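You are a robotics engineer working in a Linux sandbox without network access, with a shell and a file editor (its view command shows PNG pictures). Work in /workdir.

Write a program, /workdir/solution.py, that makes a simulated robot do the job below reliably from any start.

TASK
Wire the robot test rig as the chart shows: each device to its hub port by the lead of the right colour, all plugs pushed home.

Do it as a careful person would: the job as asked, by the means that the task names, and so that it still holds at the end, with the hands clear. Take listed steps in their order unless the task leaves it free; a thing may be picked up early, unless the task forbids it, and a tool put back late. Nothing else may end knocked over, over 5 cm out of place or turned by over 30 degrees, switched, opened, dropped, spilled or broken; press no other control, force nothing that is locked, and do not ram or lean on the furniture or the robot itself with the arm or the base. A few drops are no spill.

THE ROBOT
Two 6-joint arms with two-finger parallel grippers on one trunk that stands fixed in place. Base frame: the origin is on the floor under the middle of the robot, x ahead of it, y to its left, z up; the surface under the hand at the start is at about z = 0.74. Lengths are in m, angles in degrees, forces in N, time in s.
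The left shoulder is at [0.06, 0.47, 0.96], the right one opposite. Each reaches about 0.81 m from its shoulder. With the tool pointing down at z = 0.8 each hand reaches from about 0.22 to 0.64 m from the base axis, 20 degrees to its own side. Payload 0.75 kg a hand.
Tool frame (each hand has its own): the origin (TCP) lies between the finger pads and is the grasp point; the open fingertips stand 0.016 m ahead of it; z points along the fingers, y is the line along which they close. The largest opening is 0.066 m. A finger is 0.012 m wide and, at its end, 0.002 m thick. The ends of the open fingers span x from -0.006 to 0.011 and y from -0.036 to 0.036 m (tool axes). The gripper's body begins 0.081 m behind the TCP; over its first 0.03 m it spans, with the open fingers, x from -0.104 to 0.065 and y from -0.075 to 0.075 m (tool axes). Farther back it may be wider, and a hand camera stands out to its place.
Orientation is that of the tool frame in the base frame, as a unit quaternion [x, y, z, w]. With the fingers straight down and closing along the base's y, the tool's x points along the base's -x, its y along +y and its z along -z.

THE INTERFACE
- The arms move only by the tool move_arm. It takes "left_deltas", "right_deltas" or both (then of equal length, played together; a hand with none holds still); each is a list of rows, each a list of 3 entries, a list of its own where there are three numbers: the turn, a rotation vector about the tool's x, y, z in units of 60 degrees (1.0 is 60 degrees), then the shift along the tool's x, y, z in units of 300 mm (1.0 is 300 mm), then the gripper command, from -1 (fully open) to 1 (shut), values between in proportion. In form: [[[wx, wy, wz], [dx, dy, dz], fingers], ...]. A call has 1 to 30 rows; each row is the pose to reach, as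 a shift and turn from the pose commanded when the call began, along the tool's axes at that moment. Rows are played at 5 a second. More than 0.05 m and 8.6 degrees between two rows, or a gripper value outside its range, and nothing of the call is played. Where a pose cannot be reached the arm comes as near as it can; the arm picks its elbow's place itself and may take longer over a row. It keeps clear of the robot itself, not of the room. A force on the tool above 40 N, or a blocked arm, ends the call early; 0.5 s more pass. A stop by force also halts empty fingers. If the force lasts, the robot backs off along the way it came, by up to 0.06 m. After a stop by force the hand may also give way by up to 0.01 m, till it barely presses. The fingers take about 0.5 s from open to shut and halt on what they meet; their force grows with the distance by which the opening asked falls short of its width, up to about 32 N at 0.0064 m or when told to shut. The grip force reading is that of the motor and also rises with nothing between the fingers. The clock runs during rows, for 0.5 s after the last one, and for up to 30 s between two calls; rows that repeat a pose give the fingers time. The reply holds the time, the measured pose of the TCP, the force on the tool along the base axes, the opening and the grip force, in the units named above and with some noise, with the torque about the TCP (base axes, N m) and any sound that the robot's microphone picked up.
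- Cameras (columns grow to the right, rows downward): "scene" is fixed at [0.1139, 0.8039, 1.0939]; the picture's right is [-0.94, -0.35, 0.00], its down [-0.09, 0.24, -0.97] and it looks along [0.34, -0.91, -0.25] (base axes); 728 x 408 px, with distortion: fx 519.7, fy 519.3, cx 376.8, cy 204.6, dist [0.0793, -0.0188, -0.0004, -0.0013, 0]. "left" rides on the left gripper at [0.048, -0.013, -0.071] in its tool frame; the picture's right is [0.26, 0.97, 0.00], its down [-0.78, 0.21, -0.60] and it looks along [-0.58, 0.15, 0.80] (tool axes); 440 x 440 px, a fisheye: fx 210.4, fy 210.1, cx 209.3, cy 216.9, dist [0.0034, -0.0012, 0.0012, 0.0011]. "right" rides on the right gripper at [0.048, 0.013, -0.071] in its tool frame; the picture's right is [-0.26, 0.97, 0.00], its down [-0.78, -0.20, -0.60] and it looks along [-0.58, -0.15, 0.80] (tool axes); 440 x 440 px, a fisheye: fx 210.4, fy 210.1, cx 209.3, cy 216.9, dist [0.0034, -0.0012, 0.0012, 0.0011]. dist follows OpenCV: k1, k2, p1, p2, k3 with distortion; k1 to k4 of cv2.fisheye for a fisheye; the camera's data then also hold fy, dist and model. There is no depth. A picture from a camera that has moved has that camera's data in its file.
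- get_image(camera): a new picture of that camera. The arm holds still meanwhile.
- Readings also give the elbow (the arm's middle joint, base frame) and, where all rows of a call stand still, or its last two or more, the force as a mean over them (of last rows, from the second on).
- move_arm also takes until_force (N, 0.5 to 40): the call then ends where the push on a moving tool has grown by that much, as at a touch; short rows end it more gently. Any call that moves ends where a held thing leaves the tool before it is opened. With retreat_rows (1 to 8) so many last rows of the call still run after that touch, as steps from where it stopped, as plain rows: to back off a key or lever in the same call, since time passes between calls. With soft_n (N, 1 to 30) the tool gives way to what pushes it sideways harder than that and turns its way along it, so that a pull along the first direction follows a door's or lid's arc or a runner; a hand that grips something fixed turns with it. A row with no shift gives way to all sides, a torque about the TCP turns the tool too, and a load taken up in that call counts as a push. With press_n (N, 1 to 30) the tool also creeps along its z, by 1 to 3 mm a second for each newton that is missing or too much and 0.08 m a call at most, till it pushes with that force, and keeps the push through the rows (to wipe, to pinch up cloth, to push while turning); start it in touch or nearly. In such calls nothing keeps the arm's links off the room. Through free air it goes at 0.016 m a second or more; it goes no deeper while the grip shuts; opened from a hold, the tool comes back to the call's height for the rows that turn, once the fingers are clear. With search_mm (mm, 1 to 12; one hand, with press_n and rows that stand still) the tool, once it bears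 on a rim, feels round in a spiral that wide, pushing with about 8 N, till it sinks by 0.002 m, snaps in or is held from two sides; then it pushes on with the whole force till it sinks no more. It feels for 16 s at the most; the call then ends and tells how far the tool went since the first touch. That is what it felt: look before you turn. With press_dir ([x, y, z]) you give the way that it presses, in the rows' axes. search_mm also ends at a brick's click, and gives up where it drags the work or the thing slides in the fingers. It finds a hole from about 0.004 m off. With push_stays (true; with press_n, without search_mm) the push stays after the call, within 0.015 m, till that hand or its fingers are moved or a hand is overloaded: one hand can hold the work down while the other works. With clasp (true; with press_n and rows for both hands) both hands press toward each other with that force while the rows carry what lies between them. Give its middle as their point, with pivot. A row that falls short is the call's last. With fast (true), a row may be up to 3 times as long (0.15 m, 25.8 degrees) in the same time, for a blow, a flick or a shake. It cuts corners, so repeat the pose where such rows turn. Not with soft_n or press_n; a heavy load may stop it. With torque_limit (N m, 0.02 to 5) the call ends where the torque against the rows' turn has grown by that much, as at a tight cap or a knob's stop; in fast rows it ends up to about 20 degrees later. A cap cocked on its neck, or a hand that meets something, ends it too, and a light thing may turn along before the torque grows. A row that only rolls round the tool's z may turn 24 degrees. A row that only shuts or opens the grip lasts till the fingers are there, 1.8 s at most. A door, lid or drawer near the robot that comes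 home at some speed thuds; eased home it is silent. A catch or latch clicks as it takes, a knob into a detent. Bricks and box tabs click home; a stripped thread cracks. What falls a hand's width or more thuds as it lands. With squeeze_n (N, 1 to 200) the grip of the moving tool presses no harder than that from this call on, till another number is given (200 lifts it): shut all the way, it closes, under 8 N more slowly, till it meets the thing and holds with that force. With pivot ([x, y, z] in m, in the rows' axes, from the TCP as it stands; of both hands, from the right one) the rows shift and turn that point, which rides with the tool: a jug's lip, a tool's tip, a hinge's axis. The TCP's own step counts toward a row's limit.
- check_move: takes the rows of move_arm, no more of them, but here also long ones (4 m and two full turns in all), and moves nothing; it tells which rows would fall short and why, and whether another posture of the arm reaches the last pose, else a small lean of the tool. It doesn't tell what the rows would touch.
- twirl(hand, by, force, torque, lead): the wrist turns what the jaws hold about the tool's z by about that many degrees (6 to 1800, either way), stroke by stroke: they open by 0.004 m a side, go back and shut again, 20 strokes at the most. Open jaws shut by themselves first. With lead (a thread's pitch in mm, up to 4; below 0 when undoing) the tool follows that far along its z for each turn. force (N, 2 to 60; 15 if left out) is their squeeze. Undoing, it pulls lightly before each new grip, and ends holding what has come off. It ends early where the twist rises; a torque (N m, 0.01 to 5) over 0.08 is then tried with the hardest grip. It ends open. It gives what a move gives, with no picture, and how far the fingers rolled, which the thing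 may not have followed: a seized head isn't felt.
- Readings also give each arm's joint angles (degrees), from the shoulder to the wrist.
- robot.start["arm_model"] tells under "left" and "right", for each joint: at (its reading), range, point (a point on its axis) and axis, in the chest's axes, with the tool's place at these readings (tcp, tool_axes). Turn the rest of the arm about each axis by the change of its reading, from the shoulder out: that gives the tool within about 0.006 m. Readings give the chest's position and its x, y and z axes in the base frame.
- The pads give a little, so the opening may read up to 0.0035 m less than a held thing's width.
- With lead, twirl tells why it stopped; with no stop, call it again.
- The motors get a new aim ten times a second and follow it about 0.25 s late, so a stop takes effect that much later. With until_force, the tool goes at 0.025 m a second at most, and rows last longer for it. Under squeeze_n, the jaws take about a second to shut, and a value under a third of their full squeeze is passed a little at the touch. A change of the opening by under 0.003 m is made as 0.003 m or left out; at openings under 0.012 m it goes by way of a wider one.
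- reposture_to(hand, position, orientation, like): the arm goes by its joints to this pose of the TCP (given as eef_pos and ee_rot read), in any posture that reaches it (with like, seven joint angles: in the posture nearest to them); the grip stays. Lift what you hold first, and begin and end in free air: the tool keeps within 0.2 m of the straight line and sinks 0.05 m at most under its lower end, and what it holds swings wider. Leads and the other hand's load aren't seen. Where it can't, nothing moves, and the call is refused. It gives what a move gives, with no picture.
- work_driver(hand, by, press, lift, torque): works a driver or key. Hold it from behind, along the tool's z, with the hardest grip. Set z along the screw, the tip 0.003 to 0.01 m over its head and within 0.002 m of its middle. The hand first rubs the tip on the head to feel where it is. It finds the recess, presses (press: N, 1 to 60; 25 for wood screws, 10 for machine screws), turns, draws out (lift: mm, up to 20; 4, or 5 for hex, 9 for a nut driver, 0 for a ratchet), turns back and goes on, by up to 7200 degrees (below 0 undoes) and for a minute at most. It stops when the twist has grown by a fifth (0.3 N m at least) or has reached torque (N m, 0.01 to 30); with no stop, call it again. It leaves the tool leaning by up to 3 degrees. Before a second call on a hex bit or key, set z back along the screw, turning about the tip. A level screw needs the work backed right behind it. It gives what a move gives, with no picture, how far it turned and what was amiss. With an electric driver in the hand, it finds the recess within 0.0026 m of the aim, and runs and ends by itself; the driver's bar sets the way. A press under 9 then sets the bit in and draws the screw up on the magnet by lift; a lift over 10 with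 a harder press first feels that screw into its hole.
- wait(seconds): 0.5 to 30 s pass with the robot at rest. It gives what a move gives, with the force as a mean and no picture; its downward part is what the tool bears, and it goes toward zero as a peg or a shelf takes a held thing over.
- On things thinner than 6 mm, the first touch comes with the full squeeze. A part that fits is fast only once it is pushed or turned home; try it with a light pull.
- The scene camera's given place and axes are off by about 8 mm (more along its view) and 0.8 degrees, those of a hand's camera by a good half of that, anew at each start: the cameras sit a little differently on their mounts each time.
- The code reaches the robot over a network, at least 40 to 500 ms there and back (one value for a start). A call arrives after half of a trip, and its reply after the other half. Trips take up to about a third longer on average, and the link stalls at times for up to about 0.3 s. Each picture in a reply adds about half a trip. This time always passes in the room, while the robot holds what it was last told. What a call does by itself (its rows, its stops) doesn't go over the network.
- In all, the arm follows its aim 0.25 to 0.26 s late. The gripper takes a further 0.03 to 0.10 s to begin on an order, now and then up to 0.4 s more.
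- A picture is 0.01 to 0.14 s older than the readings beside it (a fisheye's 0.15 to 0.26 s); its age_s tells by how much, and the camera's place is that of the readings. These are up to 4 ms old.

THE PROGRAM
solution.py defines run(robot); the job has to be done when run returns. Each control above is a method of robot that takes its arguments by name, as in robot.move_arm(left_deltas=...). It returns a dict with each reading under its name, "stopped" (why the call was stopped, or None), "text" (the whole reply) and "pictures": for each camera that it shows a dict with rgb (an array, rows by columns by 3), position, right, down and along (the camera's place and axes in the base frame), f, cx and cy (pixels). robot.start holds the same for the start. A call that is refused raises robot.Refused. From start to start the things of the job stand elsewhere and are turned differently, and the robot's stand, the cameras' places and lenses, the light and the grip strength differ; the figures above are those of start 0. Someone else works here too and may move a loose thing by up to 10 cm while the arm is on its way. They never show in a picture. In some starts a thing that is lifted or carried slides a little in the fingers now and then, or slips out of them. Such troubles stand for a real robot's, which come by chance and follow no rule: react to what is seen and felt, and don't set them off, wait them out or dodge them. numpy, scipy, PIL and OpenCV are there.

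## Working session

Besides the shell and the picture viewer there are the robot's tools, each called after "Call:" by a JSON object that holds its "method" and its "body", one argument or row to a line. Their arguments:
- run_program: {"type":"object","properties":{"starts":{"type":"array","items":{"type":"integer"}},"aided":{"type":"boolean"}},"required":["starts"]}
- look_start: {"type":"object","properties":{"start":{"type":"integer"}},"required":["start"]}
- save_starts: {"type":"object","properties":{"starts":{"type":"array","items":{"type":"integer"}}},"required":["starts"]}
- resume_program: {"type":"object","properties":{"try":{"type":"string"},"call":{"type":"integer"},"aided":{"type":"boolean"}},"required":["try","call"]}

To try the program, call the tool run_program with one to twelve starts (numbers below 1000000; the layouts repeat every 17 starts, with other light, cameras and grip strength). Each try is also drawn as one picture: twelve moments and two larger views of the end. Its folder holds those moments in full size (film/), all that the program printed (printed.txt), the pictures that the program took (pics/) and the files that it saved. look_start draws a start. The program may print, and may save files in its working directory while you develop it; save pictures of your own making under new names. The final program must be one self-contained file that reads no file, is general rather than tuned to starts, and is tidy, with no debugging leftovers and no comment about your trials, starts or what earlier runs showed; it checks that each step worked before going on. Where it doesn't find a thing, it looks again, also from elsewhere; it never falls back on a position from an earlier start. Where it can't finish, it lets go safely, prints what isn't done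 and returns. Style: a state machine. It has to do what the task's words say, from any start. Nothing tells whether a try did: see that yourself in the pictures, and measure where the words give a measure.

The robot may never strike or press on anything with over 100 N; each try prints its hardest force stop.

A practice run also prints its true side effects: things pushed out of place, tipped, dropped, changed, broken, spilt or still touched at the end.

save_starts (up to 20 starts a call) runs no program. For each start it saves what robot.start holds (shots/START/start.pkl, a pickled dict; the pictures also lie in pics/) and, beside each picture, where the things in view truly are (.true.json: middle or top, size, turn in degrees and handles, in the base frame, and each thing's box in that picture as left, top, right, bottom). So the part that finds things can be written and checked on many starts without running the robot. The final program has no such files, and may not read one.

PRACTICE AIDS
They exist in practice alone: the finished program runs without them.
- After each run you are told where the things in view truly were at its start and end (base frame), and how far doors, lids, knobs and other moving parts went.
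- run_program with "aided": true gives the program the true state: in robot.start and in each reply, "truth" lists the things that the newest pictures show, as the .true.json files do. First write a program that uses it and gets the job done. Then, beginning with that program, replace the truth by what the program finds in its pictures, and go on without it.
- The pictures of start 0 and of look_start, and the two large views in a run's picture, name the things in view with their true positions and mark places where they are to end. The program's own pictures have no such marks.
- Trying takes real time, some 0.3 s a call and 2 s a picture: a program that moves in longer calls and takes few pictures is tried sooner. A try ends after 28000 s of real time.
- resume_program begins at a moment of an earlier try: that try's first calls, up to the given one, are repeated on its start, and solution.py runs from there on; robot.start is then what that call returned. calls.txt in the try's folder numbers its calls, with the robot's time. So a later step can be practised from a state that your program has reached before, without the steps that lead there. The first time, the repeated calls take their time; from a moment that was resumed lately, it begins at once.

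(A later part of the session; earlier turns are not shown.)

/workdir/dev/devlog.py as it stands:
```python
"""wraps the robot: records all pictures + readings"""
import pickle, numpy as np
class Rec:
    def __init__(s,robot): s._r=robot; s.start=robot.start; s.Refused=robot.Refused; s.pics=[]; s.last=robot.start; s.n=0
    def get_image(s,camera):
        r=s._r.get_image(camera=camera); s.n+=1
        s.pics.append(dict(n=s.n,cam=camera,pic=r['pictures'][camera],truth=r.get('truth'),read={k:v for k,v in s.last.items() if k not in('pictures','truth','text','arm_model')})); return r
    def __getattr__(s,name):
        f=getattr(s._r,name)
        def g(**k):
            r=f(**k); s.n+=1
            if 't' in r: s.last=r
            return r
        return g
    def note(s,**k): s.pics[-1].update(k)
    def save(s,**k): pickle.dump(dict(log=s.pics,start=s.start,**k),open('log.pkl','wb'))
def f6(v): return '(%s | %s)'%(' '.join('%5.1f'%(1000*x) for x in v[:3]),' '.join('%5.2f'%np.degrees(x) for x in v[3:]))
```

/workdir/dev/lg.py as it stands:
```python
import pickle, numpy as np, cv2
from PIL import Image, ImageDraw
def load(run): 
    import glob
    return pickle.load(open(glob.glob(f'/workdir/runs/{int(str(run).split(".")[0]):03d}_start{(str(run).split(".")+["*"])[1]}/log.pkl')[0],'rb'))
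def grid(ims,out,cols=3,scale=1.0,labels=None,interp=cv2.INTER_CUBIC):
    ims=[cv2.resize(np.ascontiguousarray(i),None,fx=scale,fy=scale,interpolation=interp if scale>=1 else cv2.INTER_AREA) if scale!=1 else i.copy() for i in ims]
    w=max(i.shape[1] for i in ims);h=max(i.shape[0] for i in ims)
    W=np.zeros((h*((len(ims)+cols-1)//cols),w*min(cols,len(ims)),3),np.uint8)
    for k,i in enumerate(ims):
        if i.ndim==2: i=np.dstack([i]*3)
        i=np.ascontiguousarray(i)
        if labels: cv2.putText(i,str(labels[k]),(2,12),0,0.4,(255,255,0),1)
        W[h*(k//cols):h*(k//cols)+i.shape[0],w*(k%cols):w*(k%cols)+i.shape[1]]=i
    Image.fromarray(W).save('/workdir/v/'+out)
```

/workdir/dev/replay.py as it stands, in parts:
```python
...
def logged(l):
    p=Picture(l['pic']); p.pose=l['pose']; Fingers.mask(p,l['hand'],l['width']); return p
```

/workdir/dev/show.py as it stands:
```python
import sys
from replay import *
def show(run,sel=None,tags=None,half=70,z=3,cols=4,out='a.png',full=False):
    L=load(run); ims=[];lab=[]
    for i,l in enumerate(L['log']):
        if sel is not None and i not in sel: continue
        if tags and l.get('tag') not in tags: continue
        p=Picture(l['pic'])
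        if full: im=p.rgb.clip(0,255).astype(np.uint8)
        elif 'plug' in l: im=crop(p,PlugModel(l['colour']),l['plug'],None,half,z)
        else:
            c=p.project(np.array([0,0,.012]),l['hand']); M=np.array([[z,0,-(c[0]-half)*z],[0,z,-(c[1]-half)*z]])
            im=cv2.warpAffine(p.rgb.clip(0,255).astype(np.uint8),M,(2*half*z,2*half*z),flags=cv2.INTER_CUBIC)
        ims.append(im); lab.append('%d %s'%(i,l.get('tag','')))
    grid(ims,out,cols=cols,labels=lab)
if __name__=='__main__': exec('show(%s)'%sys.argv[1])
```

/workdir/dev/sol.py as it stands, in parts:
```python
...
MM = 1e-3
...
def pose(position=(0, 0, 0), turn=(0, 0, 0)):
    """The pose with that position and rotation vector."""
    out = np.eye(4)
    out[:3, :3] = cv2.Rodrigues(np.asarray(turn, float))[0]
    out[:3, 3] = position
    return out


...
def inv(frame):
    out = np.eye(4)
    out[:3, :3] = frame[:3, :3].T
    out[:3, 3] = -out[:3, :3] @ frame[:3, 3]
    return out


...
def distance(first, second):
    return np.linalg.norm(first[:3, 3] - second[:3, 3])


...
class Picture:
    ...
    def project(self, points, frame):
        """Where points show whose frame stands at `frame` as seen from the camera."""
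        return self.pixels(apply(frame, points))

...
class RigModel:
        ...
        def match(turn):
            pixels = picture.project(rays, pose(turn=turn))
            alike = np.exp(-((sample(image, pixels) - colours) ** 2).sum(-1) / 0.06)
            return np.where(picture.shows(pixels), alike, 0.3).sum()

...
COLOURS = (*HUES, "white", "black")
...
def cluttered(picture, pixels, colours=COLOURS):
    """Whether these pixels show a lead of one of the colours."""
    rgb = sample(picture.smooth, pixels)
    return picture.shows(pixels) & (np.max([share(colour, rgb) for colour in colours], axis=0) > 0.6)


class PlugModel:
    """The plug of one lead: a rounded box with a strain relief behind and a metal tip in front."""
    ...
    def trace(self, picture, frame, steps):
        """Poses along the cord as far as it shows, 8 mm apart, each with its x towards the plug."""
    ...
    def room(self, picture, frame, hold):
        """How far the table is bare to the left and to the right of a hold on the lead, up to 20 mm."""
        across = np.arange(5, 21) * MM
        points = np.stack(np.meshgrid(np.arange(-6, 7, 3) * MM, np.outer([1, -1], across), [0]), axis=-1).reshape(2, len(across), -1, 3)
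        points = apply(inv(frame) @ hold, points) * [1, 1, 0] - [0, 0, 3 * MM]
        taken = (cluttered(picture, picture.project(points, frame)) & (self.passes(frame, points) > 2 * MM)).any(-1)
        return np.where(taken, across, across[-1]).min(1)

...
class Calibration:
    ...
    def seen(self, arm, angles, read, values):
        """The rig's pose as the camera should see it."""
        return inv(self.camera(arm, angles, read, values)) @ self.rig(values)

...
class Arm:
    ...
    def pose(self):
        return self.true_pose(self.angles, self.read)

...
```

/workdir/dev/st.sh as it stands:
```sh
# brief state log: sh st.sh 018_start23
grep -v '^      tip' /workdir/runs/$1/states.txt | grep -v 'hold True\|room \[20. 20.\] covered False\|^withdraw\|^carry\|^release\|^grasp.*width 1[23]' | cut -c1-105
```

Call:
{"method": "run_program", "body": {
  "starts": [62,63,64,65,66,67,68,69,70,71,72,73],
  "aided": true
}}

```text
start 62: the program ran to its end; ended at 1010 s after 560 calls; force stops 0; side effects: none; picture: runs/036_start62/film.png
truly, at the start (base frame, m): red lead middle [0.264, 0.128, 0.743]; red plug middle [0.365, 0.168, 0.747], turned -85.0 degrees; red plug middle [0.371, 0.107, 0.747], turned -85.0 degrees; yellow lead middle [0.397, 0.263, 0.743]; yellow plug middle [0.482, 0.331, 0.747], turned -68.0 degrees; yellow plug middle [0.505, 0.273, 0.747], turned -68.0 degrees; white lead middle [0.358, 0.084, 0.743]; white plug middle [0.471, 0.106, 0.747], turned -120.0 degrees; white plug middle [0.44, 0.053, 0.747], turned -120.0 degrees; orange lead middle [0.403, -0.197, 0.743]; orange plug middle [0.474, -0.112, 0.747], turned -56.0 degrees; orange plug middle [0.509, -0.164, 0.747], turned -56.0 degrees; blue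 lead middle [0.405, -0.424, 0.743]; blue plug middle [0.505, -0.381, 0.747], turned -83.0 degrees; blue plug middle [0.512, -0.443, 0.747], turned -83.0 degrees; black lead middle [0.32, -0.319, 0.743]
truly, at the end (base frame, m): red lead middle [0.442, 0.167, 0.76]; red plug middle [0.525, 0.285, 0.778], turned -90.0 degrees; red plug middle [0.525, 0.05, 0.778], turned -90.0 degrees; yellow lead middle [0.434, 0.108, 0.759]; yellow plug middle [0.525, 0.205, 0.778], turned -90.0 degrees; yellow plug middle [0.524, 0.011, 0.778], turned -92.0 degrees; white lead middle [0.436, 0.027, 0.761]; white plug middle [0.527, 0.125, 0.778], turned -90.0 degrees; white plug middle [0.527, -0.03, 0.778], turned -91.0 degrees; orange lead middle [0.428, -0.148, 0.759]; orange plug middle [0.527, -0.07, 0.778], turned -89.0 degrees; orange plug middle [0.527, -0.225, 0.778], turned -90.0 degrees; blue lead middle [0.433, -0.206, 0.762]; blue plug middle [0.525, -0.11, 0.778], turned -90.0 degrees; blue plug middle [0.525, -0.305, 0.778], turned -90.0 degrees; black lead middle [0.441, -0.266, 0.763]
filled 12 real 595 s t 1009.5 {'grasp': 23, 'set_down': 11, 'tug': 3, 'enter': 12, 'push': 12, 'inspect': 1} pops 0

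start 63: the program ran to its end; ended at 938 s after 590 calls; force stops 0; side effects: none; picture: runs/036_start63/film.png
truly, at the start (base frame, m): red lead middle [0.255, 0.247, 0.743]; red plug middle [0.353, 0.295, 0.747], turned -81.0 degrees; red plug middle [0.363, 0.234, 0.747], turned -81.0 degrees; yellow lead middle [0.331, 0.372, 0.743]; yellow plug middle [0.439, 0.388, 0.747], turned -98.0 degrees; yellow plug middle [0.43, 0.327, 0.747], turned -98.0 degrees; white lead middle [0.316, 0.055, 0.744]; white plug middle [0.397, 0.129, 0.747], turned -64.0 degrees; white plug middle [0.426, 0.074, 0.747], turned -65.0 degrees; orange lead middle [0.251, -0.013, 0.743]; orange plug middle [0.336, 0.058, 0.747], turned -68.0 degrees; orange plug middle [0.361, 0.002, 0.747], turned -65.0 degrees; blue lead middle [0.302, -0.314, 0.743]; blue plug middle [0.381, -0.24, 0.747], turned -63.0 degrees; blue plug middle [0.409, -0.295, 0.747], turned -63.0 degrees; black lead middle [0.282, -0.069, 0.745]
truly, at the end (base frame, m): red lead middle [0.391, 0.267, 0.762]; red plug middle [0.475, 0.385, 0.778], turned -89.0 degrees; red plug middle [0.475, 0.15, 0.778], turned -90.0 degrees; yellow lead middle [0.383, 0.207, 0.762]; yellow plug middle [0.475, 0.305, 0.778], turned -90.0 degrees; yellow plug middle [0.475, 0.11, 0.778], turned -90.0 degrees; white lead middle [0.378, 0.148, 0.759]; white plug middle [0.477, 0.225, 0.778], turned -90.0 degrees; white plug middle [0.477, 0.07, 0.778], turned -90.0 degrees; orange lead middle [0.378, -0.048, 0.758]; orange plug middle [0.477, 0.03, 0.778], turned -90.0 degrees; orange plug middle [0.477, -0.125, 0.778], turned -90.0 degrees; blue lead middle [0.382, -0.108, 0.762]; blue plug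 middle [0.474, -0.011, 0.778], turned -87.0 degrees; blue plug middle [0.475, -0.205, 0.778], turned -90.0 degrees; black lead middle [0.391, -0.168, 0.762]
filled 12 real 605 s t 938.3 {'grasp': 25, 'set_down': 12, 'enter': 12, 'push': 12, 'tug': 4, 'inspect': 1} pops 0

start 64: the program ran to its end; ended at 1128 s after 631 calls; force stops 0; side effects: none; picture: runs/036_start64/film.png
truly, at the start (base frame, m): red lead middle [0.306, 0.3, 0.743]; red plug middle [0.4, 0.354, 0.747], turned -77.0 degrees; red plug middle [0.415, 0.294, 0.747], turned -77.0 degrees; yellow lead middle [0.275, 0.427, 0.743]; yellow plug middle [0.38, 0.453, 0.747], turned -93.0 degrees; yellow plug middle [0.377, 0.391, 0.747], turned -93.0 degrees; white lead middle [0.339, 0.192, 0.743]; white plug middle [0.442, 0.233, 0.747], turned -85.0 degrees; white plug middle [0.447, 0.172, 0.747], turned -85.0 degrees; orange lead middle [0.372, 0.008, 0.743]; orange plug middle [0.451, 0.086, 0.747], turned -62.0 degrees; orange plug middle [0.48, 0.031, 0.747], turned -62.0 degrees; blue lead middle [0.279, -0.243, 0.743]; blue plug middle [0.383, -0.211, 0.747], turned -90.0 degrees; blue plug middle [0.384, -0.273, 0.747], turned -90.0 degrees; black lead middle [0.336, -0.12, 0.743]
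truly, at the end (base frame, m): red lead middle [0.441, 0.317, 0.762]; red plug middle [0.525, 0.435, 0.778], turned -90.0 degrees; red plug middle [0.525, 0.2, 0.778], turned -90.0 degrees; yellow lead middle [0.433, 0.257, 0.761]; yellow plug middle [0.525, 0.355, 0.777], turned -90.0 degrees; yellow plug middle [0.525, 0.16, 0.778], turned -90.0 degrees; white lead middle [0.428, 0.198, 0.759]; white plug middle [0.527, 0.275, 0.778], turned -90.0 degrees; white plug middle [0.527, 0.12, 0.778], turned -90.0 degrees; orange lead middle [0.428, 0.003, 0.759]; orange plug middle [0.527, 0.08, 0.778], turned -90.0 degrees; orange plug middle [0.527, -0.075, 0.778], turned -90.0 degrees; blue lead middle [0.432, -0.059, 0.763]; blue plug middle [0.524, 0.039, 0.778], turned -86.0 degrees; blue plug middle [0.524, -0.155, 0.779], turned -89.0 degrees; black lead middle [0.441, -0.117, 0.762]
filled 12 real 672 s t 1127.5 {'search': 4, 'grasp': 21, 'set_down': 9, 'enter': 12, 'push': 12, 'tug': 1, 'inspect': 1} pops 0

start 65: the program ran to its end; ended at 824 s after 538 calls; force stops 0; side effects: none; picture: runs/036_start65/film.png
truly, at the start (base frame, m): red lead middle [0.35, 0.166, 0.743]; red plug middle [0.459, 0.158, 0.747], turned -111.0 degrees; red plug middle [0.437, 0.1, 0.747], turned -111.0 degrees; yellow lead middle [0.398, 0.359, 0.743]; yellow plug middle [0.5, 0.322, 0.747], turned -126.0 degrees; yellow plug middle [0.463, 0.272, 0.747], turned -126.0 degrees; white lead middle [0.357, -0.053, 0.743]; white plug middle [0.447, 0.012, 0.747], turned -70.0 degrees; white plug middle [0.468, -0.046, 0.747], turned -70.0 degrees; orange lead middle [0.386, -0.179, 0.749]; orange plug middle [0.472, -0.112, 0.747], turned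 -68.0 degrees; orange plug middle [0.496, -0.17, 0.747], turned -68.0 degrees; blue lead middle [0.401, -0.426, 0.743]; blue plug middle [0.476, -0.348, 0.747], turned -61.0 degrees; blue plug middle [0.507, -0.402, 0.747], turned -61.0 degrees; black lead middle [0.317, -0.216, 0.743]
truly, at the end (base frame, m): red lead middle [0.441, 0.169, 0.76]; red plug middle [0.525, 0.285, 0.778], turned -90.0 degrees; red plug middle [0.524, 0.051, 0.778], turned -93.0 degrees; yellow lead middle [0.433, 0.109, 0.76]; yellow plug middle [0.525, 0.205, 0.778], turned -90.0 degrees; yellow plug middle [0.525, 0.01, 0.778], turned -92.0 degrees; white lead middle [0.428, 0.048, 0.759]; white plug middle [0.527, 0.125, 0.778], turned -90.0 degrees; white plug middle [0.527, -0.03, 0.778], turned -91.0 degrees; orange lead middle [0.428, -0.147, 0.761]; orange plug middle [0.527, -0.07, 0.778], turned -90.0 degrees; blue lead middle [0.432, -0.207, 0.763]; blue plug middle [0.525, -0.305, 0.778], turned -90.0 degrees; black lead middle [0.439, -0.268, 0.771]; black plug middle [0.525, -0.385, 0.778], turned -90.0 degrees
filled 12 real 554 s t 823.6 {'grasp': 20, 'set_down': 9, 'tug': 2, 'search': 2, 'enter': 12, 'push': 12, 'inspect': 1} pops 0

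start 66: the program ran to its end; ended at 933 s after 533 calls; force stops 0; side effects: none; picture: runs/036_start66/film.png
truly, at the start (base frame, m): red lead middle [0.322, 0.325, 0.743]; red plug middle [0.426, 0.356, 0.747], turned -90.0 degrees; red plug middle [0.426, 0.294, 0.747], turned -90.0 degrees; yellow lead middle [0.34, 0.414, 0.743]; yellow plug middle [0.437, 0.462, 0.747], turned -80.0 degrees; yellow plug middle [0.448, 0.401, 0.747], turned -80.0 degrees; white lead middle [0.37, 0.2, 0.743]; white plug middle [0.476, 0.233, 0.747], turned -89.0 degrees; white plug middle [0.477, 0.171, 0.747], turned -89.0 degrees; orange lead middle [0.36, 0.079, 0.743]; orange plug middle [0.471, 0.082, 0.747], turned -105.0 degrees; orange plug middle [0.455, 0.022, 0.747], turned -105.0 degrees; blue lead middle [0.29, -0.24, 0.743]; blue plug middle [0.374, -0.17, 0.747], turned -67.0 degrees; blue plug middle [0.398, -0.227, 0.747], turned -67.0 degrees; black lead middle [0.32, -0.078, 0.743]
truly, at the end (base frame, m): red lead middle [0.441, 0.318, 0.762]; red plug middle [0.525, 0.435, 0.778], turned -90.0 degrees; red plug middle [0.525, 0.2, 0.778], turned -92.0 degrees; yellow lead middle [0.433, 0.258, 0.761]; yellow plug middle [0.525, 0.355, 0.778], turned -90.0 degrees; yellow plug middle [0.525, 0.16, 0.778], turned -91.0 degrees; white lead middle [0.428, 0.198, 0.759]; white plug middle [0.527, 0.275, 0.778], turned -90.0 degrees; white plug middle [0.527, 0.12, 0.778], turned -91.0 degrees; orange lead middle [0.428, 0.002, 0.759]; orange plug middle [0.527, 0.08, 0.778], turned -90.0 degrees; orange plug middle [0.527, -0.075, 0.778], turned -91.0 degrees; blue lead middle [0.432, -0.058, 0.763]; blue plug middle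 [0.525, 0.039, 0.778], turned -88.0 degrees; blue plug middle [0.525, -0.155, 0.778], turned -90.0 degrees; black lead middle [0.441, -0.116, 0.763]
filled 12 real 562 s t 933.3 {'grasp': 21, 'set_down': 9, 'enter': 12, 'push': 12, 'search': 1, 'tug': 1, 'inspect': 1} pops 0

start 67: the program ran to its end; ended at 891 s after 523 calls; force stops 0; side effects: none; picture: runs/036_start67/film.png
truly, at the start (base frame, m): red lead middle [0.256, 0.055, 0.742]; red plug middle [0.329, 0.135, 0.747], turned -59.0 degrees; red plug middle [0.361, 0.082, 0.747], turned -59.0 degrees; yellow lead middle [0.276, 0.297, 0.743]; yellow plug middle [0.368, 0.355, 0.747], turned -74.0 degrees; yellow plug middle [0.385, 0.296, 0.747], turned -74.0 degrees; white lead middle [0.322, 0.082, 0.747]; white plug middle [0.435, 0.078, 0.747], turned -114.0 degrees; white plug middle [0.409, 0.021, 0.747], turned -114.0 degrees; orange lead middle [0.369, -0.046, 0.743]; orange plug middle [0.479, -0.056, 0.747], turned -111.0 degrees; orange plug middle [0.457, -0.114, 0.747], turned -111.0 degrees; blue lead middle [0.399, -0.436, 0.743]; blue plug middle [0.476, -0.359, 0.747], turned -62.0 degrees; blue plug middle [0.505, -0.413, 0.747], turned -62.0 degrees; black lead middle [0.341, -0.251, 0.743]
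truly, at the end (base frame, m): red lead middle [0.442, 0.217, 0.76]; red plug middle [0.525, 0.335, 0.778], turned -90.0 degrees; red plug middle [0.525, 0.1, 0.778], turned -90.0 degrees; yellow lead middle [0.433, 0.157, 0.761]; yellow plug middle [0.525, 0.255, 0.778], turned -90.0 degrees; yellow plug middle [0.525, 0.06, 0.778], turned -90.0 degrees; white lead middle [0.428, 0.091, 0.762]; white plug middle [0.527, 0.175, 0.778], turned -90.0 degrees; white plug middle [0.527, 0.02, 0.778], turned -90.0 degrees; orange lead middle [0.428, -0.097, 0.759]; orange plug middle [0.527, -0.02, 0.778], turned -90.0 degrees; orange plug middle [0.527, -0.175, 0.778], turned -90.0 degrees; blue lead middle [0.433, -0.157, 0.761]; blue plug middle [0.525, -0.06, 0.778], turned -89.0 degrees; blue plug middle [0.525, -0.255, 0.778], turned -90.0 degrees; black lead middle [0.441, -0.216, 0.762]
filled 12 real 561 s t 890.5 {'grasp': 20, 'set_down': 8, 'tug': 2, 'enter': 12, 'push': 12, 'inspect': 1} pops 0

start 68: the program ran to its end; ended at 993 s after 524 calls; force stops 0; side effects: none; picture: runs/036_start68/film.png
truly, at the start (base frame, m): red lead middle [0.261, 0.168, 0.744]; red plug middle [0.342, 0.242, 0.747], turned -62.0 degrees; red plug middle [0.367, 0.186, 0.747], turned -65.0 degrees; yellow lead middle [0.331, 0.235, 0.743]; yellow plug middle [0.414, 0.305, 0.747], turned -66.0 degrees; yellow plug middle [0.439, 0.249, 0.747], turned -67.0 degrees; white lead middle [0.261, 0.042, 0.744]; white plug middle [0.345, 0.111, 0.747], turned -66.0 degrees; white plug middle [0.372, 0.056, 0.747], turned -70.0 degrees; orange lead middle [0.261, -0.036, 0.743]; orange plug middle [0.371, -0.054, 0.747], turned -116.0 degrees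; orange plug middle [0.344, -0.11, 0.747], turned -116.0 degrees; blue lead middle [0.284, -0.368, 0.743]; blue plug middle [0.374, -0.307, 0.747], turned -73.0 degrees; blue plug middle [0.393, -0.367, 0.747], turned -73.0 degrees; black lead middle [0.28, -0.184, 0.743]
truly, at the end (base frame, m): red lead middle [0.391, 0.217, 0.762]; red plug middle [0.475, 0.335, 0.778], turned -90.0 degrees; red plug middle [0.475, 0.1, 0.778], turned -91.0 degrees; yellow lead middle [0.383, 0.157, 0.762]; yellow plug middle [0.475, 0.255, 0.778], turned -90.0 degrees; yellow plug middle [0.475, 0.06, 0.778], turned -90.0 degrees; white lead middle [0.378, 0.098, 0.759]; white plug middle [0.477, 0.175, 0.778], turned -90.0 degrees; white plug middle [0.477, 0.02, 0.778], turned -90.0 degrees; orange lead middle [0.378, -0.097, 0.759]; orange plug middle [0.477, -0.02, 0.778], turned -90.0 degrees; orange plug middle [0.477, -0.175, 0.778], turned -90.0 degrees; blue lead middle [0.383, -0.157, 0.762]; blue plug middle [0.475, -0.06, 0.778], turned -90.0 degrees; blue plug middle [0.475, -0.255, 0.778], turned -90.0 degrees; black lead middle [0.391, -0.216, 0.763]
filled 12 real 580 s t 993.0 {'grasp': 21, 'set_down': 9, 'enter': 12, 'push': 12, 'tug': 2, 'inspect': 1} pops 0

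start 69: the program ran to its end; ended at 1022 s after 656 calls; force stops 0; side effects: none; picture: runs/036_start69/film.png
truly, at the start (base frame, m): red lead middle [0.342, 0.104, 0.743]; red plug middle [0.418, 0.183, 0.747], turned -59.0 degrees; red plug middle [0.447, 0.128, 0.747], turned -62.0 degrees; yellow lead middle [0.338, 0.206, 0.743]; yellow plug middle [0.41, 0.288, 0.747], turned -58.0 degrees; yellow plug middle [0.443, 0.236, 0.747], turned -58.0 degrees; white lead middle [0.336, 0.009, 0.744]; white plug middle [0.448, 0.021, 0.747], turned -96.0 degrees; white plug middle [0.434, -0.039, 0.747], turned -100.0 degrees; orange lead middle [0.404, -0.047, 0.743]; orange plug middle [0.514, -0.056, 0.747], turned -111.0 degrees; orange plug middle [0.492, -0.114, 0.747], turned -111.0 degrees; blue lead middle [0.303, -0.411, 0.743]; blue plug middle [0.4, -0.361, 0.747], turned -79.0 degrees; blue plug middle [0.411, -0.422, 0.747], turned -79.0 degrees; black lead middle [0.35, -0.278, 0.743]
truly, at the end (base frame, m): red lead middle [0.44, 0.167, 0.763]; red plug middle [0.525, 0.285, 0.778], turned -90.0 degrees; red plug middle [0.525, 0.051, 0.778], turned -92.0 degrees; yellow lead middle [0.433, 0.108, 0.763]; yellow plug middle [0.525, 0.205, 0.778], turned -90.0 degrees; yellow plug middle [0.524, 0.011, 0.778], turned -92.0 degrees; white lead middle [0.428, 0.048, 0.759]; white plug middle [0.527, 0.125, 0.778], turned -90.0 degrees; white plug middle [0.527, -0.03, 0.778], turned -91.0 degrees; orange lead middle [0.428, -0.148, 0.759]; orange plug middle [0.527, -0.07, 0.778], turned -89.0 degrees; orange plug middle [0.527, -0.225, 0.778], turned -90.0 degrees; blue lead middle [0.432, -0.207, 0.762];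 blue plug middle [0.524, -0.111, 0.778], turned -88.0 degrees; blue plug middle [0.525, -0.305, 0.778], turned -90.0 degrees; black lead middle [0.441, -0.267, 0.763]
filled 12 real 671 s t 1022.4 {'grasp': 24, 'set_down': 12, 'tug': 3, 'enter': 15, 'push': 14, 'straighten': 2, 'search': 1, 'inspect': 1} pops 0

start 70: the program ran to its end; ended at 904 s after 601 calls; force stops 0; side effects: none; picture: runs/036_start70/film.png
truly, at the start (base frame, m): red lead middle [0.307, 0.207, 0.743]; red plug middle [0.41, 0.241, 0.747], turned -88.0 degrees; red plug middle [0.413, 0.179, 0.747], turned -88.0 degrees; yellow lead middle [0.286, 0.354, 0.743]; yellow plug middle [0.393, 0.34, 0.747], turned -114.0 degrees; yellow plug middle [0.368, 0.283, 0.747], turned -114.0 degrees; white lead middle [0.352, 0.056, 0.743]; white plug middle [0.436, 0.128, 0.747], turned -66.0 degrees; white plug middle [0.461, 0.071, 0.747], turned -66.0 degrees; orange lead middle [0.258, -0.032, 0.743]; orange plug middle [0.369, -0.034, 0.747], turned -108.0 degrees; orange plug middle [0.35, -0.094, 0.747], turned -108.0 degrees; blue lead middle [0.288, -0.308, 0.743]; blue plug middle [0.396, -0.31, 0.748], turned -109.0 degrees; blue plug middle [0.378, -0.37, 0.747], turned -107.0 degrees; black lead middle [0.315, -0.269, 0.744]
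truly, at the end (base frame, m): red lead middle [0.39, 0.218, 0.763]; red plug middle [0.475, 0.335, 0.778], turned -90.0 degrees; red plug middle [0.475, 0.101, 0.778], turned -92.0 degrees; yellow lead middle [0.382, 0.158, 0.762]; yellow plug middle [0.475, 0.255, 0.778], turned -90.0 degrees; yellow plug middle [0.475, 0.06, 0.778], turned -91.0 degrees; white lead middle [0.378, 0.098, 0.759]; white plug middle [0.477, 0.175, 0.778], turned -90.0 degrees; white plug middle [0.477, 0.02, 0.778], turned -91.0 degrees; orange lead middle [0.378, -0.097, 0.759]; orange plug middle [0.477, -0.02, 0.778], turned -90.0 degrees; blue lead middle [0.401, -0.157, 0.763]; blue plug middle [0.475, -0.255, 0.778], turned 61.0 degrees; blue plug middle [0.474, -0.061, 0.778], turned 148.0 degrees; black lead middle [0.392, -0.216, 0.761]; black plug middle [0.475, -0.1, 0.778], turned -90.0 degrees
filled 12 real 610 s t 903.8 {'grasp': 23, 'set_down': 11, 'enter': 12, 'push': 12, 'tug': 2, 'inspect': 2, 'retake': 1} pops 0

start 71: the program ran to its end; ended at 923 s after 523 calls; force stops 0; side effects: none; picture: runs/036_start71/film.png
truly, at the start (base frame, m): red lead middle [0.284, 0.254, 0.743]; red plug middle [0.392, 0.266, 0.747], turned -100.0 degrees; red plug middle [0.381, 0.205, 0.747], turned -100.0 degrees; yellow lead middle [0.339, 0.416, 0.743]; yellow plug middle [0.447, 0.408, 0.747], turned -111.0 degrees; yellow plug middle [0.425, 0.35, 0.747], turned -111.0 degrees; white lead middle [0.399, 0.026, 0.743]; white plug middle [0.47, 0.109, 0.747], turned -54.0 degrees; white plug middle [0.506, 0.058, 0.747], turned -54.0 degrees; orange lead middle [0.35, -0.073, 0.744]; orange plug middle [0.433, 0.0, 0.747], turned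 -62.0 degrees; orange plug middle [0.458, -0.052, 0.747], turned -64.0 degrees; blue lead middle [0.408, -0.332, 0.743]; blue plug middle [0.495, -0.266, 0.747], turned -69.0 degrees; blue plug middle [0.517, -0.324, 0.747], turned -69.0 degrees; black lead middle [0.357, -0.113, 0.744]
truly, at the end (base frame, m): red lead middle [0.44, 0.268, 0.763]; red plug middle [0.524, 0.385, 0.779], turned -90.0 degrees; red plug middle [0.525, 0.15, 0.778], turned -91.0 degrees; yellow lead middle [0.432, 0.209, 0.762]; yellow plug middle [0.525, 0.305, 0.778], turned -90.0 degrees; yellow plug middle [0.524, 0.111, 0.778], turned -93.0 degrees; white lead middle [0.428, 0.152, 0.759]; white plug middle [0.527, 0.225, 0.778], turned -90.0 degrees; white plug middle [0.527, 0.07, 0.778], turned -91.0 degrees; orange lead middle [0.427, -0.047, 0.76]; orange plug middle [0.527, 0.03, 0.778], turned -89.0 degrees; orange plug middle [0.527, -0.125, 0.778], turned -90.0 degrees; blue lead middle [0.433, -0.107, 0.76]; blue plug middle [0.524, -0.011, 0.778], turned -87.0 degrees; blue plug middle [0.525, -0.205, 0.778], turned -90.0 degrees; black lead middle [0.442, -0.168, 0.759]
filled 12 real 576 s t 923.0 {'grasp': 21, 'set_down': 9, 'tug': 2, 'enter': 12, 'push': 12, 'inspect': 1} pops 0

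start 72: the program ran to its end; ended at 880 s after 529 calls; force stops 0; side effects: none; picture: runs/036_start72/film.png
truly, at the start (base frame, m): red lead middle [0.38, 0.124, 0.743]; red plug middle [0.469, 0.187, 0.747], turned -71.0 degrees; red plug middle [0.489, 0.129, 0.747], turned -71.0 degrees; yellow lead middle [0.273, 0.25, 0.743]; yellow plug middle [0.363, 0.31, 0.747], turned -73.0 degrees; yellow plug middle [0.382, 0.25, 0.747], turned -73.0 degrees; white lead middle [0.357, 0.045, 0.743]; white plug middle [0.463, 0.076, 0.747], turned -90.0 degrees; white plug middle [0.463, 0.014, 0.747], turned -90.0 degrees; orange lead middle [0.291, -0.122, 0.743]; orange plug middle [0.389, -0.07, 0.747], turned -78.0 degrees; orange plug middle [0.401, -0.13, 0.747], turned -77.0 degrees; blue lead middle [0.386, -0.338, 0.743]; blue plug middle [0.493, -0.361, 0.747], turned -119.0 degrees; blue plug middle [0.462, -0.415, 0.747], turned -119.0 degrees; black lead middle [0.389, -0.183, 0.743]
truly, at the end (base frame, m): red lead middle [0.44, 0.168, 0.762]; red plug middle [0.525, 0.285, 0.778], turned -90.0 degrees; red plug middle [0.524, 0.051, 0.778], turned -93.0 degrees; yellow lead middle [0.433, 0.107, 0.762]; yellow plug middle [0.525, 0.205, 0.778], turned -90.0 degrees; yellow plug middle [0.525, 0.01, 0.778], turned -90.0 degrees; white lead middle [0.428, 0.048, 0.76]; white plug middle [0.527, 0.125, 0.778], turned -90.0 degrees; white plug middle [0.527, -0.03, 0.778], turned -92.0 degrees; orange lead middle [0.428, -0.148, 0.759]; orange plug middle [0.527, -0.07, 0.778], turned -90.0 degrees; orange plug middle [0.527, -0.225, 0.778], turned -90.0 degrees; blue lead middle [0.433, -0.206, 0.762]; blue plug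 middle [0.525, -0.11, 0.778], turned -90.0 degrees; blue plug middle [0.525, -0.305, 0.778], turned -90.0 degrees; black lead middle [0.441, -0.266, 0.762]
filled 12 real 560 s t 879.7 {'grasp': 21, 'set_down': 9, 'enter': 12, 'push': 12, 'tug': 1, 'inspect': 1} pops 0

start 73: the program ran to its end; ended at 1294 s after 752 calls; force stops 0; side effects: none; picture: runs/036_start73/film.png
truly, at the start (base frame, m): red lead middle [0.281, 0.225, 0.743]; red plug middle [0.374, 0.281, 0.747], turned -75.0 degrees; red plug middle [0.39, 0.221, 0.747], turned -75.0 degrees; yellow lead middle [0.396, 0.286, 0.743]; yellow plug middle [0.471, 0.365, 0.747], turned -60.0 degrees; yellow plug middle [0.502, 0.311, 0.747], turned -60.0 degrees; white lead middle [0.393, 0.147, 0.743]; white plug middle [0.502, 0.131, 0.747], turned -115.0 degrees; white plug middle [0.476, 0.075, 0.747], turned -115.0 degrees; orange lead middle [0.302, -0.05, 0.743]; orange plug middle [0.38, 0.029, 0.747], turned -61.0 degrees; orange plug middle [0.41, -0.026, 0.747], turned -61.0 degrees; blue lead middle [0.251, -0.165, 0.742]; blue plug middle [0.359, -0.158, 0.747], turned -103.0 degrees; blue plug middle [0.345, -0.219, 0.747], turned -103.0 degrees; black lead middle [0.381, -0.225, 0.746]
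truly, at the end (base frame, m): red lead middle [0.441, 0.267, 0.762]; red plug middle [0.525, 0.385, 0.778], turned -90.0 degrees; red plug middle [0.525, 0.15, 0.778], turned -90.0 degrees; yellow lead middle [0.433, 0.208, 0.762]; yellow plug middle [0.525, 0.305, 0.778], turned -90.0 degrees; yellow plug middle [0.525, 0.11, 0.778], turned -90.0 degrees; white lead middle [0.428, 0.148, 0.759]; white plug middle [0.527, 0.225, 0.778], turned -90.0 degrees; white plug middle [0.527, 0.07, 0.778], turned -90.0 degrees; orange lead middle [0.428, -0.05, 0.758]; orange plug middle [0.527, 0.03, 0.778], turned -89.0 degrees; orange plug middle [0.527, -0.125, 0.778], turned -90.0 degrees; blue lead middle [0.456, -0.108, 0.775]; blue plug middle [0.525, -0.205, 0.778], turned -90.0 degrees; blue plug middle [0.525, -0.01, 0.778], turned -90.0 degrees; black lead middle [0.442, -0.161, 0.762]
filled 12 real 774 s t 1294.1 {'grasp': 26, 'set_down': 12, 'tug': 4, 'enter': 16, 'push': 16, 'search': 2, 'inspect': 3, 'retake': 3, 'straighten': 1} pops 2
```

```bash
cd /workdir/dev; sh st.sh 036_start73 | grep -v '^enter\|^push\|snap' | sed -n '20,110p'; echo; grep 'inspect\|retake' ../runs/036_start70/states.txt
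```

```text
tug [c120-128 p35-34] width 2.8
set_down [c128-130 p35-34] at [ 339.9 -404.5] -35
choose [c134-134 p36-35] blue -> None lane 390 at [ 355.  -162.7] 32
approach [c134-136 p36-36] right pitch 15 roll 0 cost 1 at [ 355.3 -163.3] 33 sock None
set_down [c145-147 p38-37] at [ 387.8 -348.1] -30
choose [c151-151 p39-38] orange -> 3 lane -inf at [401.8 -26.3] 27
approach [c151-153 p39-39] right pitch 15 roll 0 cost 1 at [404.3 -26.6] 28 sock 3
choose [c176-176 p43-42] orange -> 9 lane -inf at [374.   28.2] 28
approach [c176-181 p43-44] left pitch 15 roll -10 cost 39 at [382.1  26.7] 68 sock 9
choose [c205-205 p48-47] black -> 11 lane -inf at [ 367.8 -240. ] 83
approach [c205-208 p48-48] right pitch 20 roll 5 cost 11 at [ 367.7 -238.4] 83 sock 11
choose [c231-231 p52-51] black -> 5 lane -inf at [ 463.  -243.7] -31
approach [c231-233 p52-52] right pitch 15 roll 0 cost 1 at [ 463.6 -244. ] -33 sock 5
choose [c258-258 p56-55] blue -> 4 lane -inf at [ 347.6 -394. ] -34
approach [c258-260 p56-56] right pitch 20 roll 0 cost 4 at [ 347.6 -394. ] -34 sock 4
choose [c260-260 p57-56] 
search [c260-262 p57-57] blue
choose [c262-262 p58-57] blue -> 10 lane -inf at [ 369.3 -162.3] -58
approach [c262-264 p58-58] right pitch 25 roll 15 cost 25 at [ 369.1 -162.9] -57 sock 10
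choose [c287-287 p62-61] blue -> 4 lane -inf at [ 414.4 -170.7] -73
approach [c287-289 p62-62] right pitch 15 roll 0 cost 1 at [ 414.5 -171.2] -76 sock 4
      room [20. 10.] covered False
grasp [c289-289 p63-62] width 35.8
      off [  8.3 -11.5  -4.2] [ 49.  49.  72.  -4.  61. 136.]
tug [c289-297 p63-62] width 3.1
    ! 298 None pop, pop [0.4 0.3 1.9]
      off [-12.2  -1.4   3.8] [56. 34. 99. -4. 47. 97.]
set_down [c297-299 p63-62] at [ 357.1 -132.7] -35
choose [c303-303 p64-63] 
inspect [c303-321 p64-71] [3, 5, 9, 10, 11] doubted [5, 11]
choose [c321-321 p72-71] 
retake [c321-328 p72-72] 
choose [c333-333 p74-73] 
retake [c333-340 p74-74] 
choose [c345-345 p76-75] 
search [c345-353 p76-79] black
choose [c353-353 p80-79] black -> None lane 365 at [ 510.3 -214.1] 0
approach [c353-355 p80-80] right pitch 15 roll 0 cost 1 at [ 510.4 -214.8] 0 sock None
set_down [c364-366 p82-81] at [ 446.9 -326. ] -35
choose [c370-370 p83-82] black -> None lane 310 at [412.4  -1.3] 46
approach [c370-372 p83-83] right pitch 15 roll 0 cost 1 at [412.4  -1.3] 46 sock None
    ! 380 None pop [9.7 7.9 4. ]
tug [c372-380 p84-83] width 3.1
      off [-8.4  3.7 -7.1] [ 42.  24. 122.  -6.  33.  85.]
set_down [c380-382 p84-83] at [ 356.5 -265.5] -35
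choose [c386-386 p85-84] 
inspect [c386-394 p85-88] [3, 9, 10] doubted [10]
choose [c394-394 p89-88] 
retake [c394-401 p89-89] 
      off [ 7.7 -3.8  6. ] [ 47.  54.  59. -13.  38.  62.]
      off [ 5.4  6.6 -7.3] [52. 59. 31. -6. 82. 54.]
choose [c407-407 p91-90] blue -> None lane 445 at [ 448.3 -262.4] 2
approach [c407-409 p91-91] right pitch 15 roll 0 cost 1 at [ 448.4 -262.4] 2 sock None
set_down [c418-420 p93-92] at [ 441.7 -404. ] -35
choose [c424-424 p94-93] blue -> None lane 390 at [ 464.8 -235.2] 35
approach [c424-426 p94-94] right pitch 15 roll 0 cost 1 at [ 464.4 -235.8] 35 sock None
set_down [c435-437 p96-95] at [ 439.7 -349.4] -11
choose [c441-441 p97-96] black -> 5 lane -inf at [ 442.  -311.3] -24
approach [c441-443 p97-97] right pitch 15 roll 0 cost 1 at [ 442.4 -312.3] -24 sock 5
choose [c466-466 p101-100] black -> 11 lane -inf at [433.1 -35.9] 40
approach [c466-468 p101-101] right pitch 20 roll 5 cost 11 at [433.4 -37.3] 45 sock 11
straighten [c497-499 p105-105] 
choose [c512-512 p107-106] blue -> 10 lane -inf at [ 442.6 -349.5] -8
approach [c512-514 p107-107] right pitch 35 roll 10 cost 30 at [ 443.7 -349.4] -10 sock 10
choose [c538-538 p111-110] blue -> 4 lane -inf at [ 383.  -173.8] -69
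approach [c538-540 p111-111] right pitch 15 roll 0 cost 1 at [ 383.4 -174.8] -71 sock 4
choose [c564-564 p115-114] white -> 2 lane -inf at [495.6 131.7] -26
approach [c564-567 p115-115] left pitch 15 roll 0 cost 1 at [497.2 131.6] -24 sock 2
choose [c591-591 p119-118] white -> 8 lane -inf at [467.7 110.7] -28
approach [c591-593 p119-119] left pitch 20 roll 0 cost 7 at [467.6 111.3] -28 sock 8
choose [c617-617 p123-122] red -> 6 lane -inf at [388.1 288.3] 26
approach [c617-619 p123-123] left pitch 15 roll 0 cost 1 at [389.1 288.8] 27 sock 6
choose [c642-642 p127-126] red -> 0 lane -inf at [348.6 362.2] 38
approach [c642-646 p127-128] left pitch 15 roll 0 cost 1 at [346.3 364.5] 75 sock 0
      room [20. 11.] covered False
grasp [c646-646 p129-128] width 35.8
tug [c646-654 p129-128] width 2.8
set_down [c654-656 p129-128] at [382.4 305.3] 35
choose [c660-660 p130-129] red -> 0 lane -inf at [371.8 312.8] 72
approach [c660-662 p130-130] left pitch 15 roll 0 cost 1 at [371.9 313.2] 72 sock 0
choose [c685-685 p134-133] yellow -> 7 lane -inf at [450.4 451.7] 50
approach [c685-687 p134-134] left pitch 15 roll 0 cost 1 at [450.6 451.4] 50 sock 7
choose [c710-710 p138-137] yellow -> 1 lane -inf at [413.1 348.4] 73
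approach [c710-712 p138-138] left pitch 15 roll 0 cost 1 at [413.6 348.9] 75 sock 1
      room [20. 16.] covered False
choose [c736-736 p142-141] 
inspect [c736-751 p142-148] [0, 1, 2, 3, 4, 5, 6, 7, 8, 9, 10, 11] doubted []
choose [c751-751 p149-148] 
finish [c751-752 p149-148] 
report [c752-752 p149-148] 

inspect [c544-567 p100-110] [0, 1, 2, 3, 4, 5, 6, 7, 8, 9, 10, 11] doubted [11]
retake [c567-578 p111-111] 
inspect [c583-600 p113-120] [0, 1, 2, 3, 4, 5, 6, 7, 8, 9, 10, 11] doubted []
```

```bash
cd /workdir/dev; python show.py "'36.73',[55,56,57,61,62,63,82,83],full=True,cols=4"; python - <<'EOF'
import cv2
a=cv2.imread('/workdir/v/a.png'); cv2.imwrite('/workdir/v/a.png',cv2.resize(a,None,fx=.9,fy=.9,interpolation=cv2.INTER_AREA))
EOF
```

```text
(no output)
```

View /workdir/v/a.png

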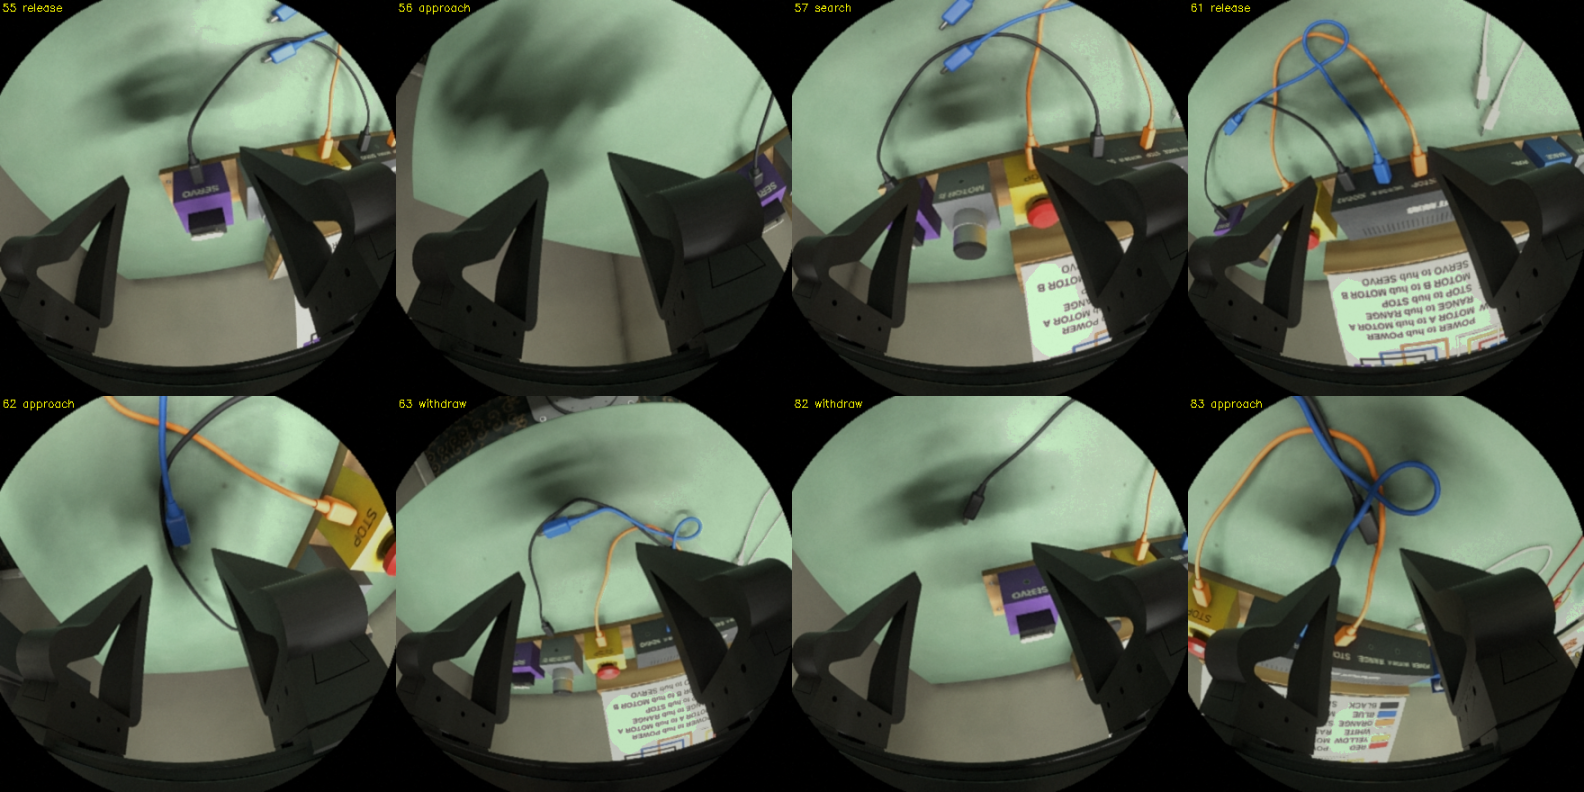

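```bash
cd /workdir/dev; cat > t_tug.py <<'EOF'
from replay import *
import glob,os,re,sys
np.set_printoptions(precision=1,suppress=True,linewidth=200)
ims=[];lab=[];n_all=0
def near(m,p,hold):
    pts=np.stack(np.meshgrid(np.arange(-6,7,2)*MM,np.array([-4.5,-3.5,-2.5,2.5,3.5,4.5])*MM,[0]),-1).reshape(-1,3)
    return cluttered(p,p.project(pts,hold),set(COLOURS)-{m.colour}).mean()
for d in sorted(glob.glob('/workdir/runs/0[2-9][0-9]_start*')):
    n,st=os.path.basename(d).split('_start'); n=int(n)
    if n<23 or not os.path.exists(d+'/log.pkl'): continue
    lines=open(d+'/states.txt').read().split('\n'); L=None
    for j,line in enumerate(lines):
        g=re.match(r'tug \[c\d+-\d+ p(\d+)-.*width (.*)',line)
        if not g: continue
        L=L or load('%d.%s'%(n,st)); l=L['log'][int(g[1])-1]
        if l['tag']!='approach': continue
        p=logged(l); m=PlugModel(l['colour']); f=[x for x in l['found'][m.colour] if distance(x,l['target'])<.035]
        T=min(f,key=lambda x:distance(x,l['target'])) if f else l['target']; seen=inv(p.pose)@T
        holds=[seen@pose((-26*MM,0,0))]+m.trace(p,seen,12)
        rooms=np.array([min(m.room(p,seen,h).min(),14*MM)-.3*MM*i for i,h in enumerate(holds)])*1000
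        nr=np.array([near(m,p,h) for h in holds]); a=rooms.argmax(); b=(rooms-30*nr).argmax(); n_all+=1
        pop=any('pop' in x for x in lines[max(0,j-2):j+3])
        if a!=b or pop:
            print(n,st,g[1],m.colour,'w',g[2],'POP' if pop else '',a,b,rooms.round().astype(int),(nr*100).round().astype(int))
            im=p.rgb.clip(0,255).astype(np.uint8).copy()
            for k,c in((a,(255,0,255)),(b,(0,255,255))): cv2.circle(im,tuple(p.project(np.zeros(3),holds[k]).round().astype(int).tolist()),9+2*(c[0]>0),c,1)
            ims.append(im[:260,60:360]); lab.append('%d.%s %s %s'%(n,st,g[1],'POP'*pop))
print(n_all); grid(ims[:20],'a.png',cols=5,labels=lab[:20])
EOF
python t_tug.py
```

```text
24 34 58 red w 3.0  3 4 [ 5  5  5 13 13 12 12 12 12] [52 43  7  5  0 10 17 12  0]
24 34 72 yellow w 5.3  0 9 [5 5 4 4 4 4 3 3 3 3] [40 48 50 43 45 50 45 45 24  0]
24 35 36 white w 5.3  0 1 [14 14 13 13 13 12 12  8  3  2] [12  0  0  0  0  0  0  0 31 29]
26 43 93 blue w 2.9  3 7 [ 5  6  9 13 13 12 12 12 12 11] [12  0  2 10 14  5 10  0 10  2]
26 44 66 blue w 2.9  2 8 [11 12 13 13 13 12 12 12 12 11] [ 5  5 12 12 14  5  5 12  0  2]
26 45 32 red w 3.1  7 10 [ 5  5  4  4  4  4  7 12 12 11 11] [38 29 26 36 38 33 26 17 12 10  0]
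26 48 92 black w 3.3  0 8 [5 5 4 4 4 4 3 3 5] [45 40 40 50 50 50 52 29  2]
31 110 64 blue w 2.9  1 0 [13 14 13 13 13 12 12 12 12] [ 0  2  5 10 14  5  5  0  0]
31 120 34 white w 5.2  0 1 [14 14 13 13 13 12 12  8  3  2] [19  0  0  0  0  0  0  0 33 33]
31 124 84 red w 2.9  1 3 [ 5 14 13 13 13 12 12 12 12] [45 17  2  0  0  7 12  7  2]
31 154 36 white w 5.5  0 1 [14 14 13 13 13 12 12 11 12] [5 0 0 0 0 0 0 0 0]
31 154 84 orange w 6.0  0 1 [14 14 13 13 13 12 12 12] [ 2  0  0  0  0  0 10  2]
31 154 106 blue w 4.7  0 3 [14 14 13 13 13 12 12 12 12] [14 10 17  7 19 24 19 17  2]
32 51 108 blue w 2.7  2 3 [10 12 13 13 13 12 12 12 12] [ 5  0  2  0 14 12  5  0  0]
32 52 33 white w 5.0  0 1 [14 14 13 13 13 12 12 12 12] [10  0  0  0  0  0  0  2  2]
32 52 80 blue w 5.0  0 4 [14 14 13 13 13 12 12 12 12] [ 5  5 17  5  0  2  5  0  0]
32 53 86 blue w 3.0 POP 2 3 [ 5  5 13 13 13 12  3  3 12] [31 14  2  0 12 33 48 48 24]
32 53 183 black w 2.7 POP 12 12 [ 5  5  4  4  4  4  3  5 10  2  2  5 10] [48 50 50 50 50 36 12  0  0 45 40  0  0]
32 53 214 blue w 2.9  1 0 [13 14 13 13 13 12 12 12 12 11] [ 0  2  2  5 12 10  0  2  0  0]
32 54 40 red w 5.3  0 1 [14 14 13 13 13 12 12 12 12] [14  7 17 26 12 17 12 17  2]
32 54 42 red w 2.8  1 2 [ 6 14 13 13 13 12 12 12 12] [21 14  2  5  7 17 17 17  5]
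32 54 135 blue w 2.4  6 7 [ 5  5  4  4  4  8 12 12 12 11 11 11 10] [10 36 55 50 24 17  2  0  0  0  0  0  0]
32 54 137 blue w 2.1  3 5 [ 5  5 11 13 13 12 12 12] [55 17  0  2  5  0  2  2]
32 55 87 blue w 3.1  1 3 [11 14 13 13 13 12 12 12 12] [ 0  2  7  0 12 10  0  5  2]
33 56 71 blue w 6.0 POP 0 2 [5 5 4 4 4 4 3] [26 24 12 24 36 50 29]
33 56 112 red w 3.0  2 4 [ 5  5 13 13 13 12 12 12] [48  7  2  2  0 10 14  7]
33 57 70 black w 6.9  0 1 [14 14 13 13 13 12 12 12 12 11 11 11 10] [2 0 0 0 0 0 0 0 0 0 0 0 0]
33 57 85 blue w 3.0  3 5 [ 5  5  5 13 13 12 12 12 12 11] [43 21  0  5  5  2  2  5  0  0]
33 59 131 red w 5.6 POP 0 3 [5 5 4 4 4 4] [17 21 19 10 31 52]
33 59 152 red w 5.8  0 3 [14 14 13 13 13  4] [21 10  5  0 17 52]
34 56 80 red w 3.0  2 3 [ 5  5 13 13 13 12 12 12] [43 17 12  7 17 10 12  5]
34 58 123 black w 6.7  0 1 [14 14 13 13 13 12 12 12 12 11 11 11 10] [2 0 0 0 0 0 0 0 0 0 0 0 0]
34 59 65 blue w 3.2  6 8 [ 6  6  6  8  9 12 12 12 12] [ 5  5  7  7 12 17 17 26  5]
34 61 66 blue w 2.9  3 8 [ 7 10 12 13 13 12 12 12 12] [ 0  0 10 10 10  5 14  7  0]
36 62 30 red w 3.3  7 9 [ 5  5  4  4  4  4  7 12 12 11] [12 26 29 36 38 29 14 12 14  2]
36 63 52 orange w 0.0  0 3 [14 14 13 12  8  4  3  3  9 11 11] [10 14  7  0  0  7 43 21  0  0  0]
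36 63 72 blue w 3.1  1 2 [12 14 13 13 13 12 12 12] [10  7  5 12 14 17  2  5]
36 67 37 red w 3.6  4 3 [ 5  5  6  9 10  7  3  3] [55 26 26 24 33 24 12 24]
36 68 81 red w 2.9  4 9 [ 5  5  4  7 13 12 12 12 12 11] [40 55 36 10 17 10  7 17  5  0]
36 69 33 white w 5.1  0 2 [14 14 13 13 13 12 12 12] [21  5  0  0  0  0  0  0]
36 72 66 blue w 2.9  1 5 [12 14 13 13 13 12 12 12 12 11] [ 5  7  7  7 10  2  2  5  0  0]
36 73 63 blue w 3.1 POP 2 2 [ 5  5 13  4  4  5  3  3  7 11] [24 19  5 19 14  2 40 52 12  0]
36 73 84 black w 3.1 POP 0 0 [5 5 4] [26 29 50]
36 73 129 red w 2.8  2 7 [ 5  5 13 13 13 12 12 12] [43 12 12 12 17 17 10  2]
115
```

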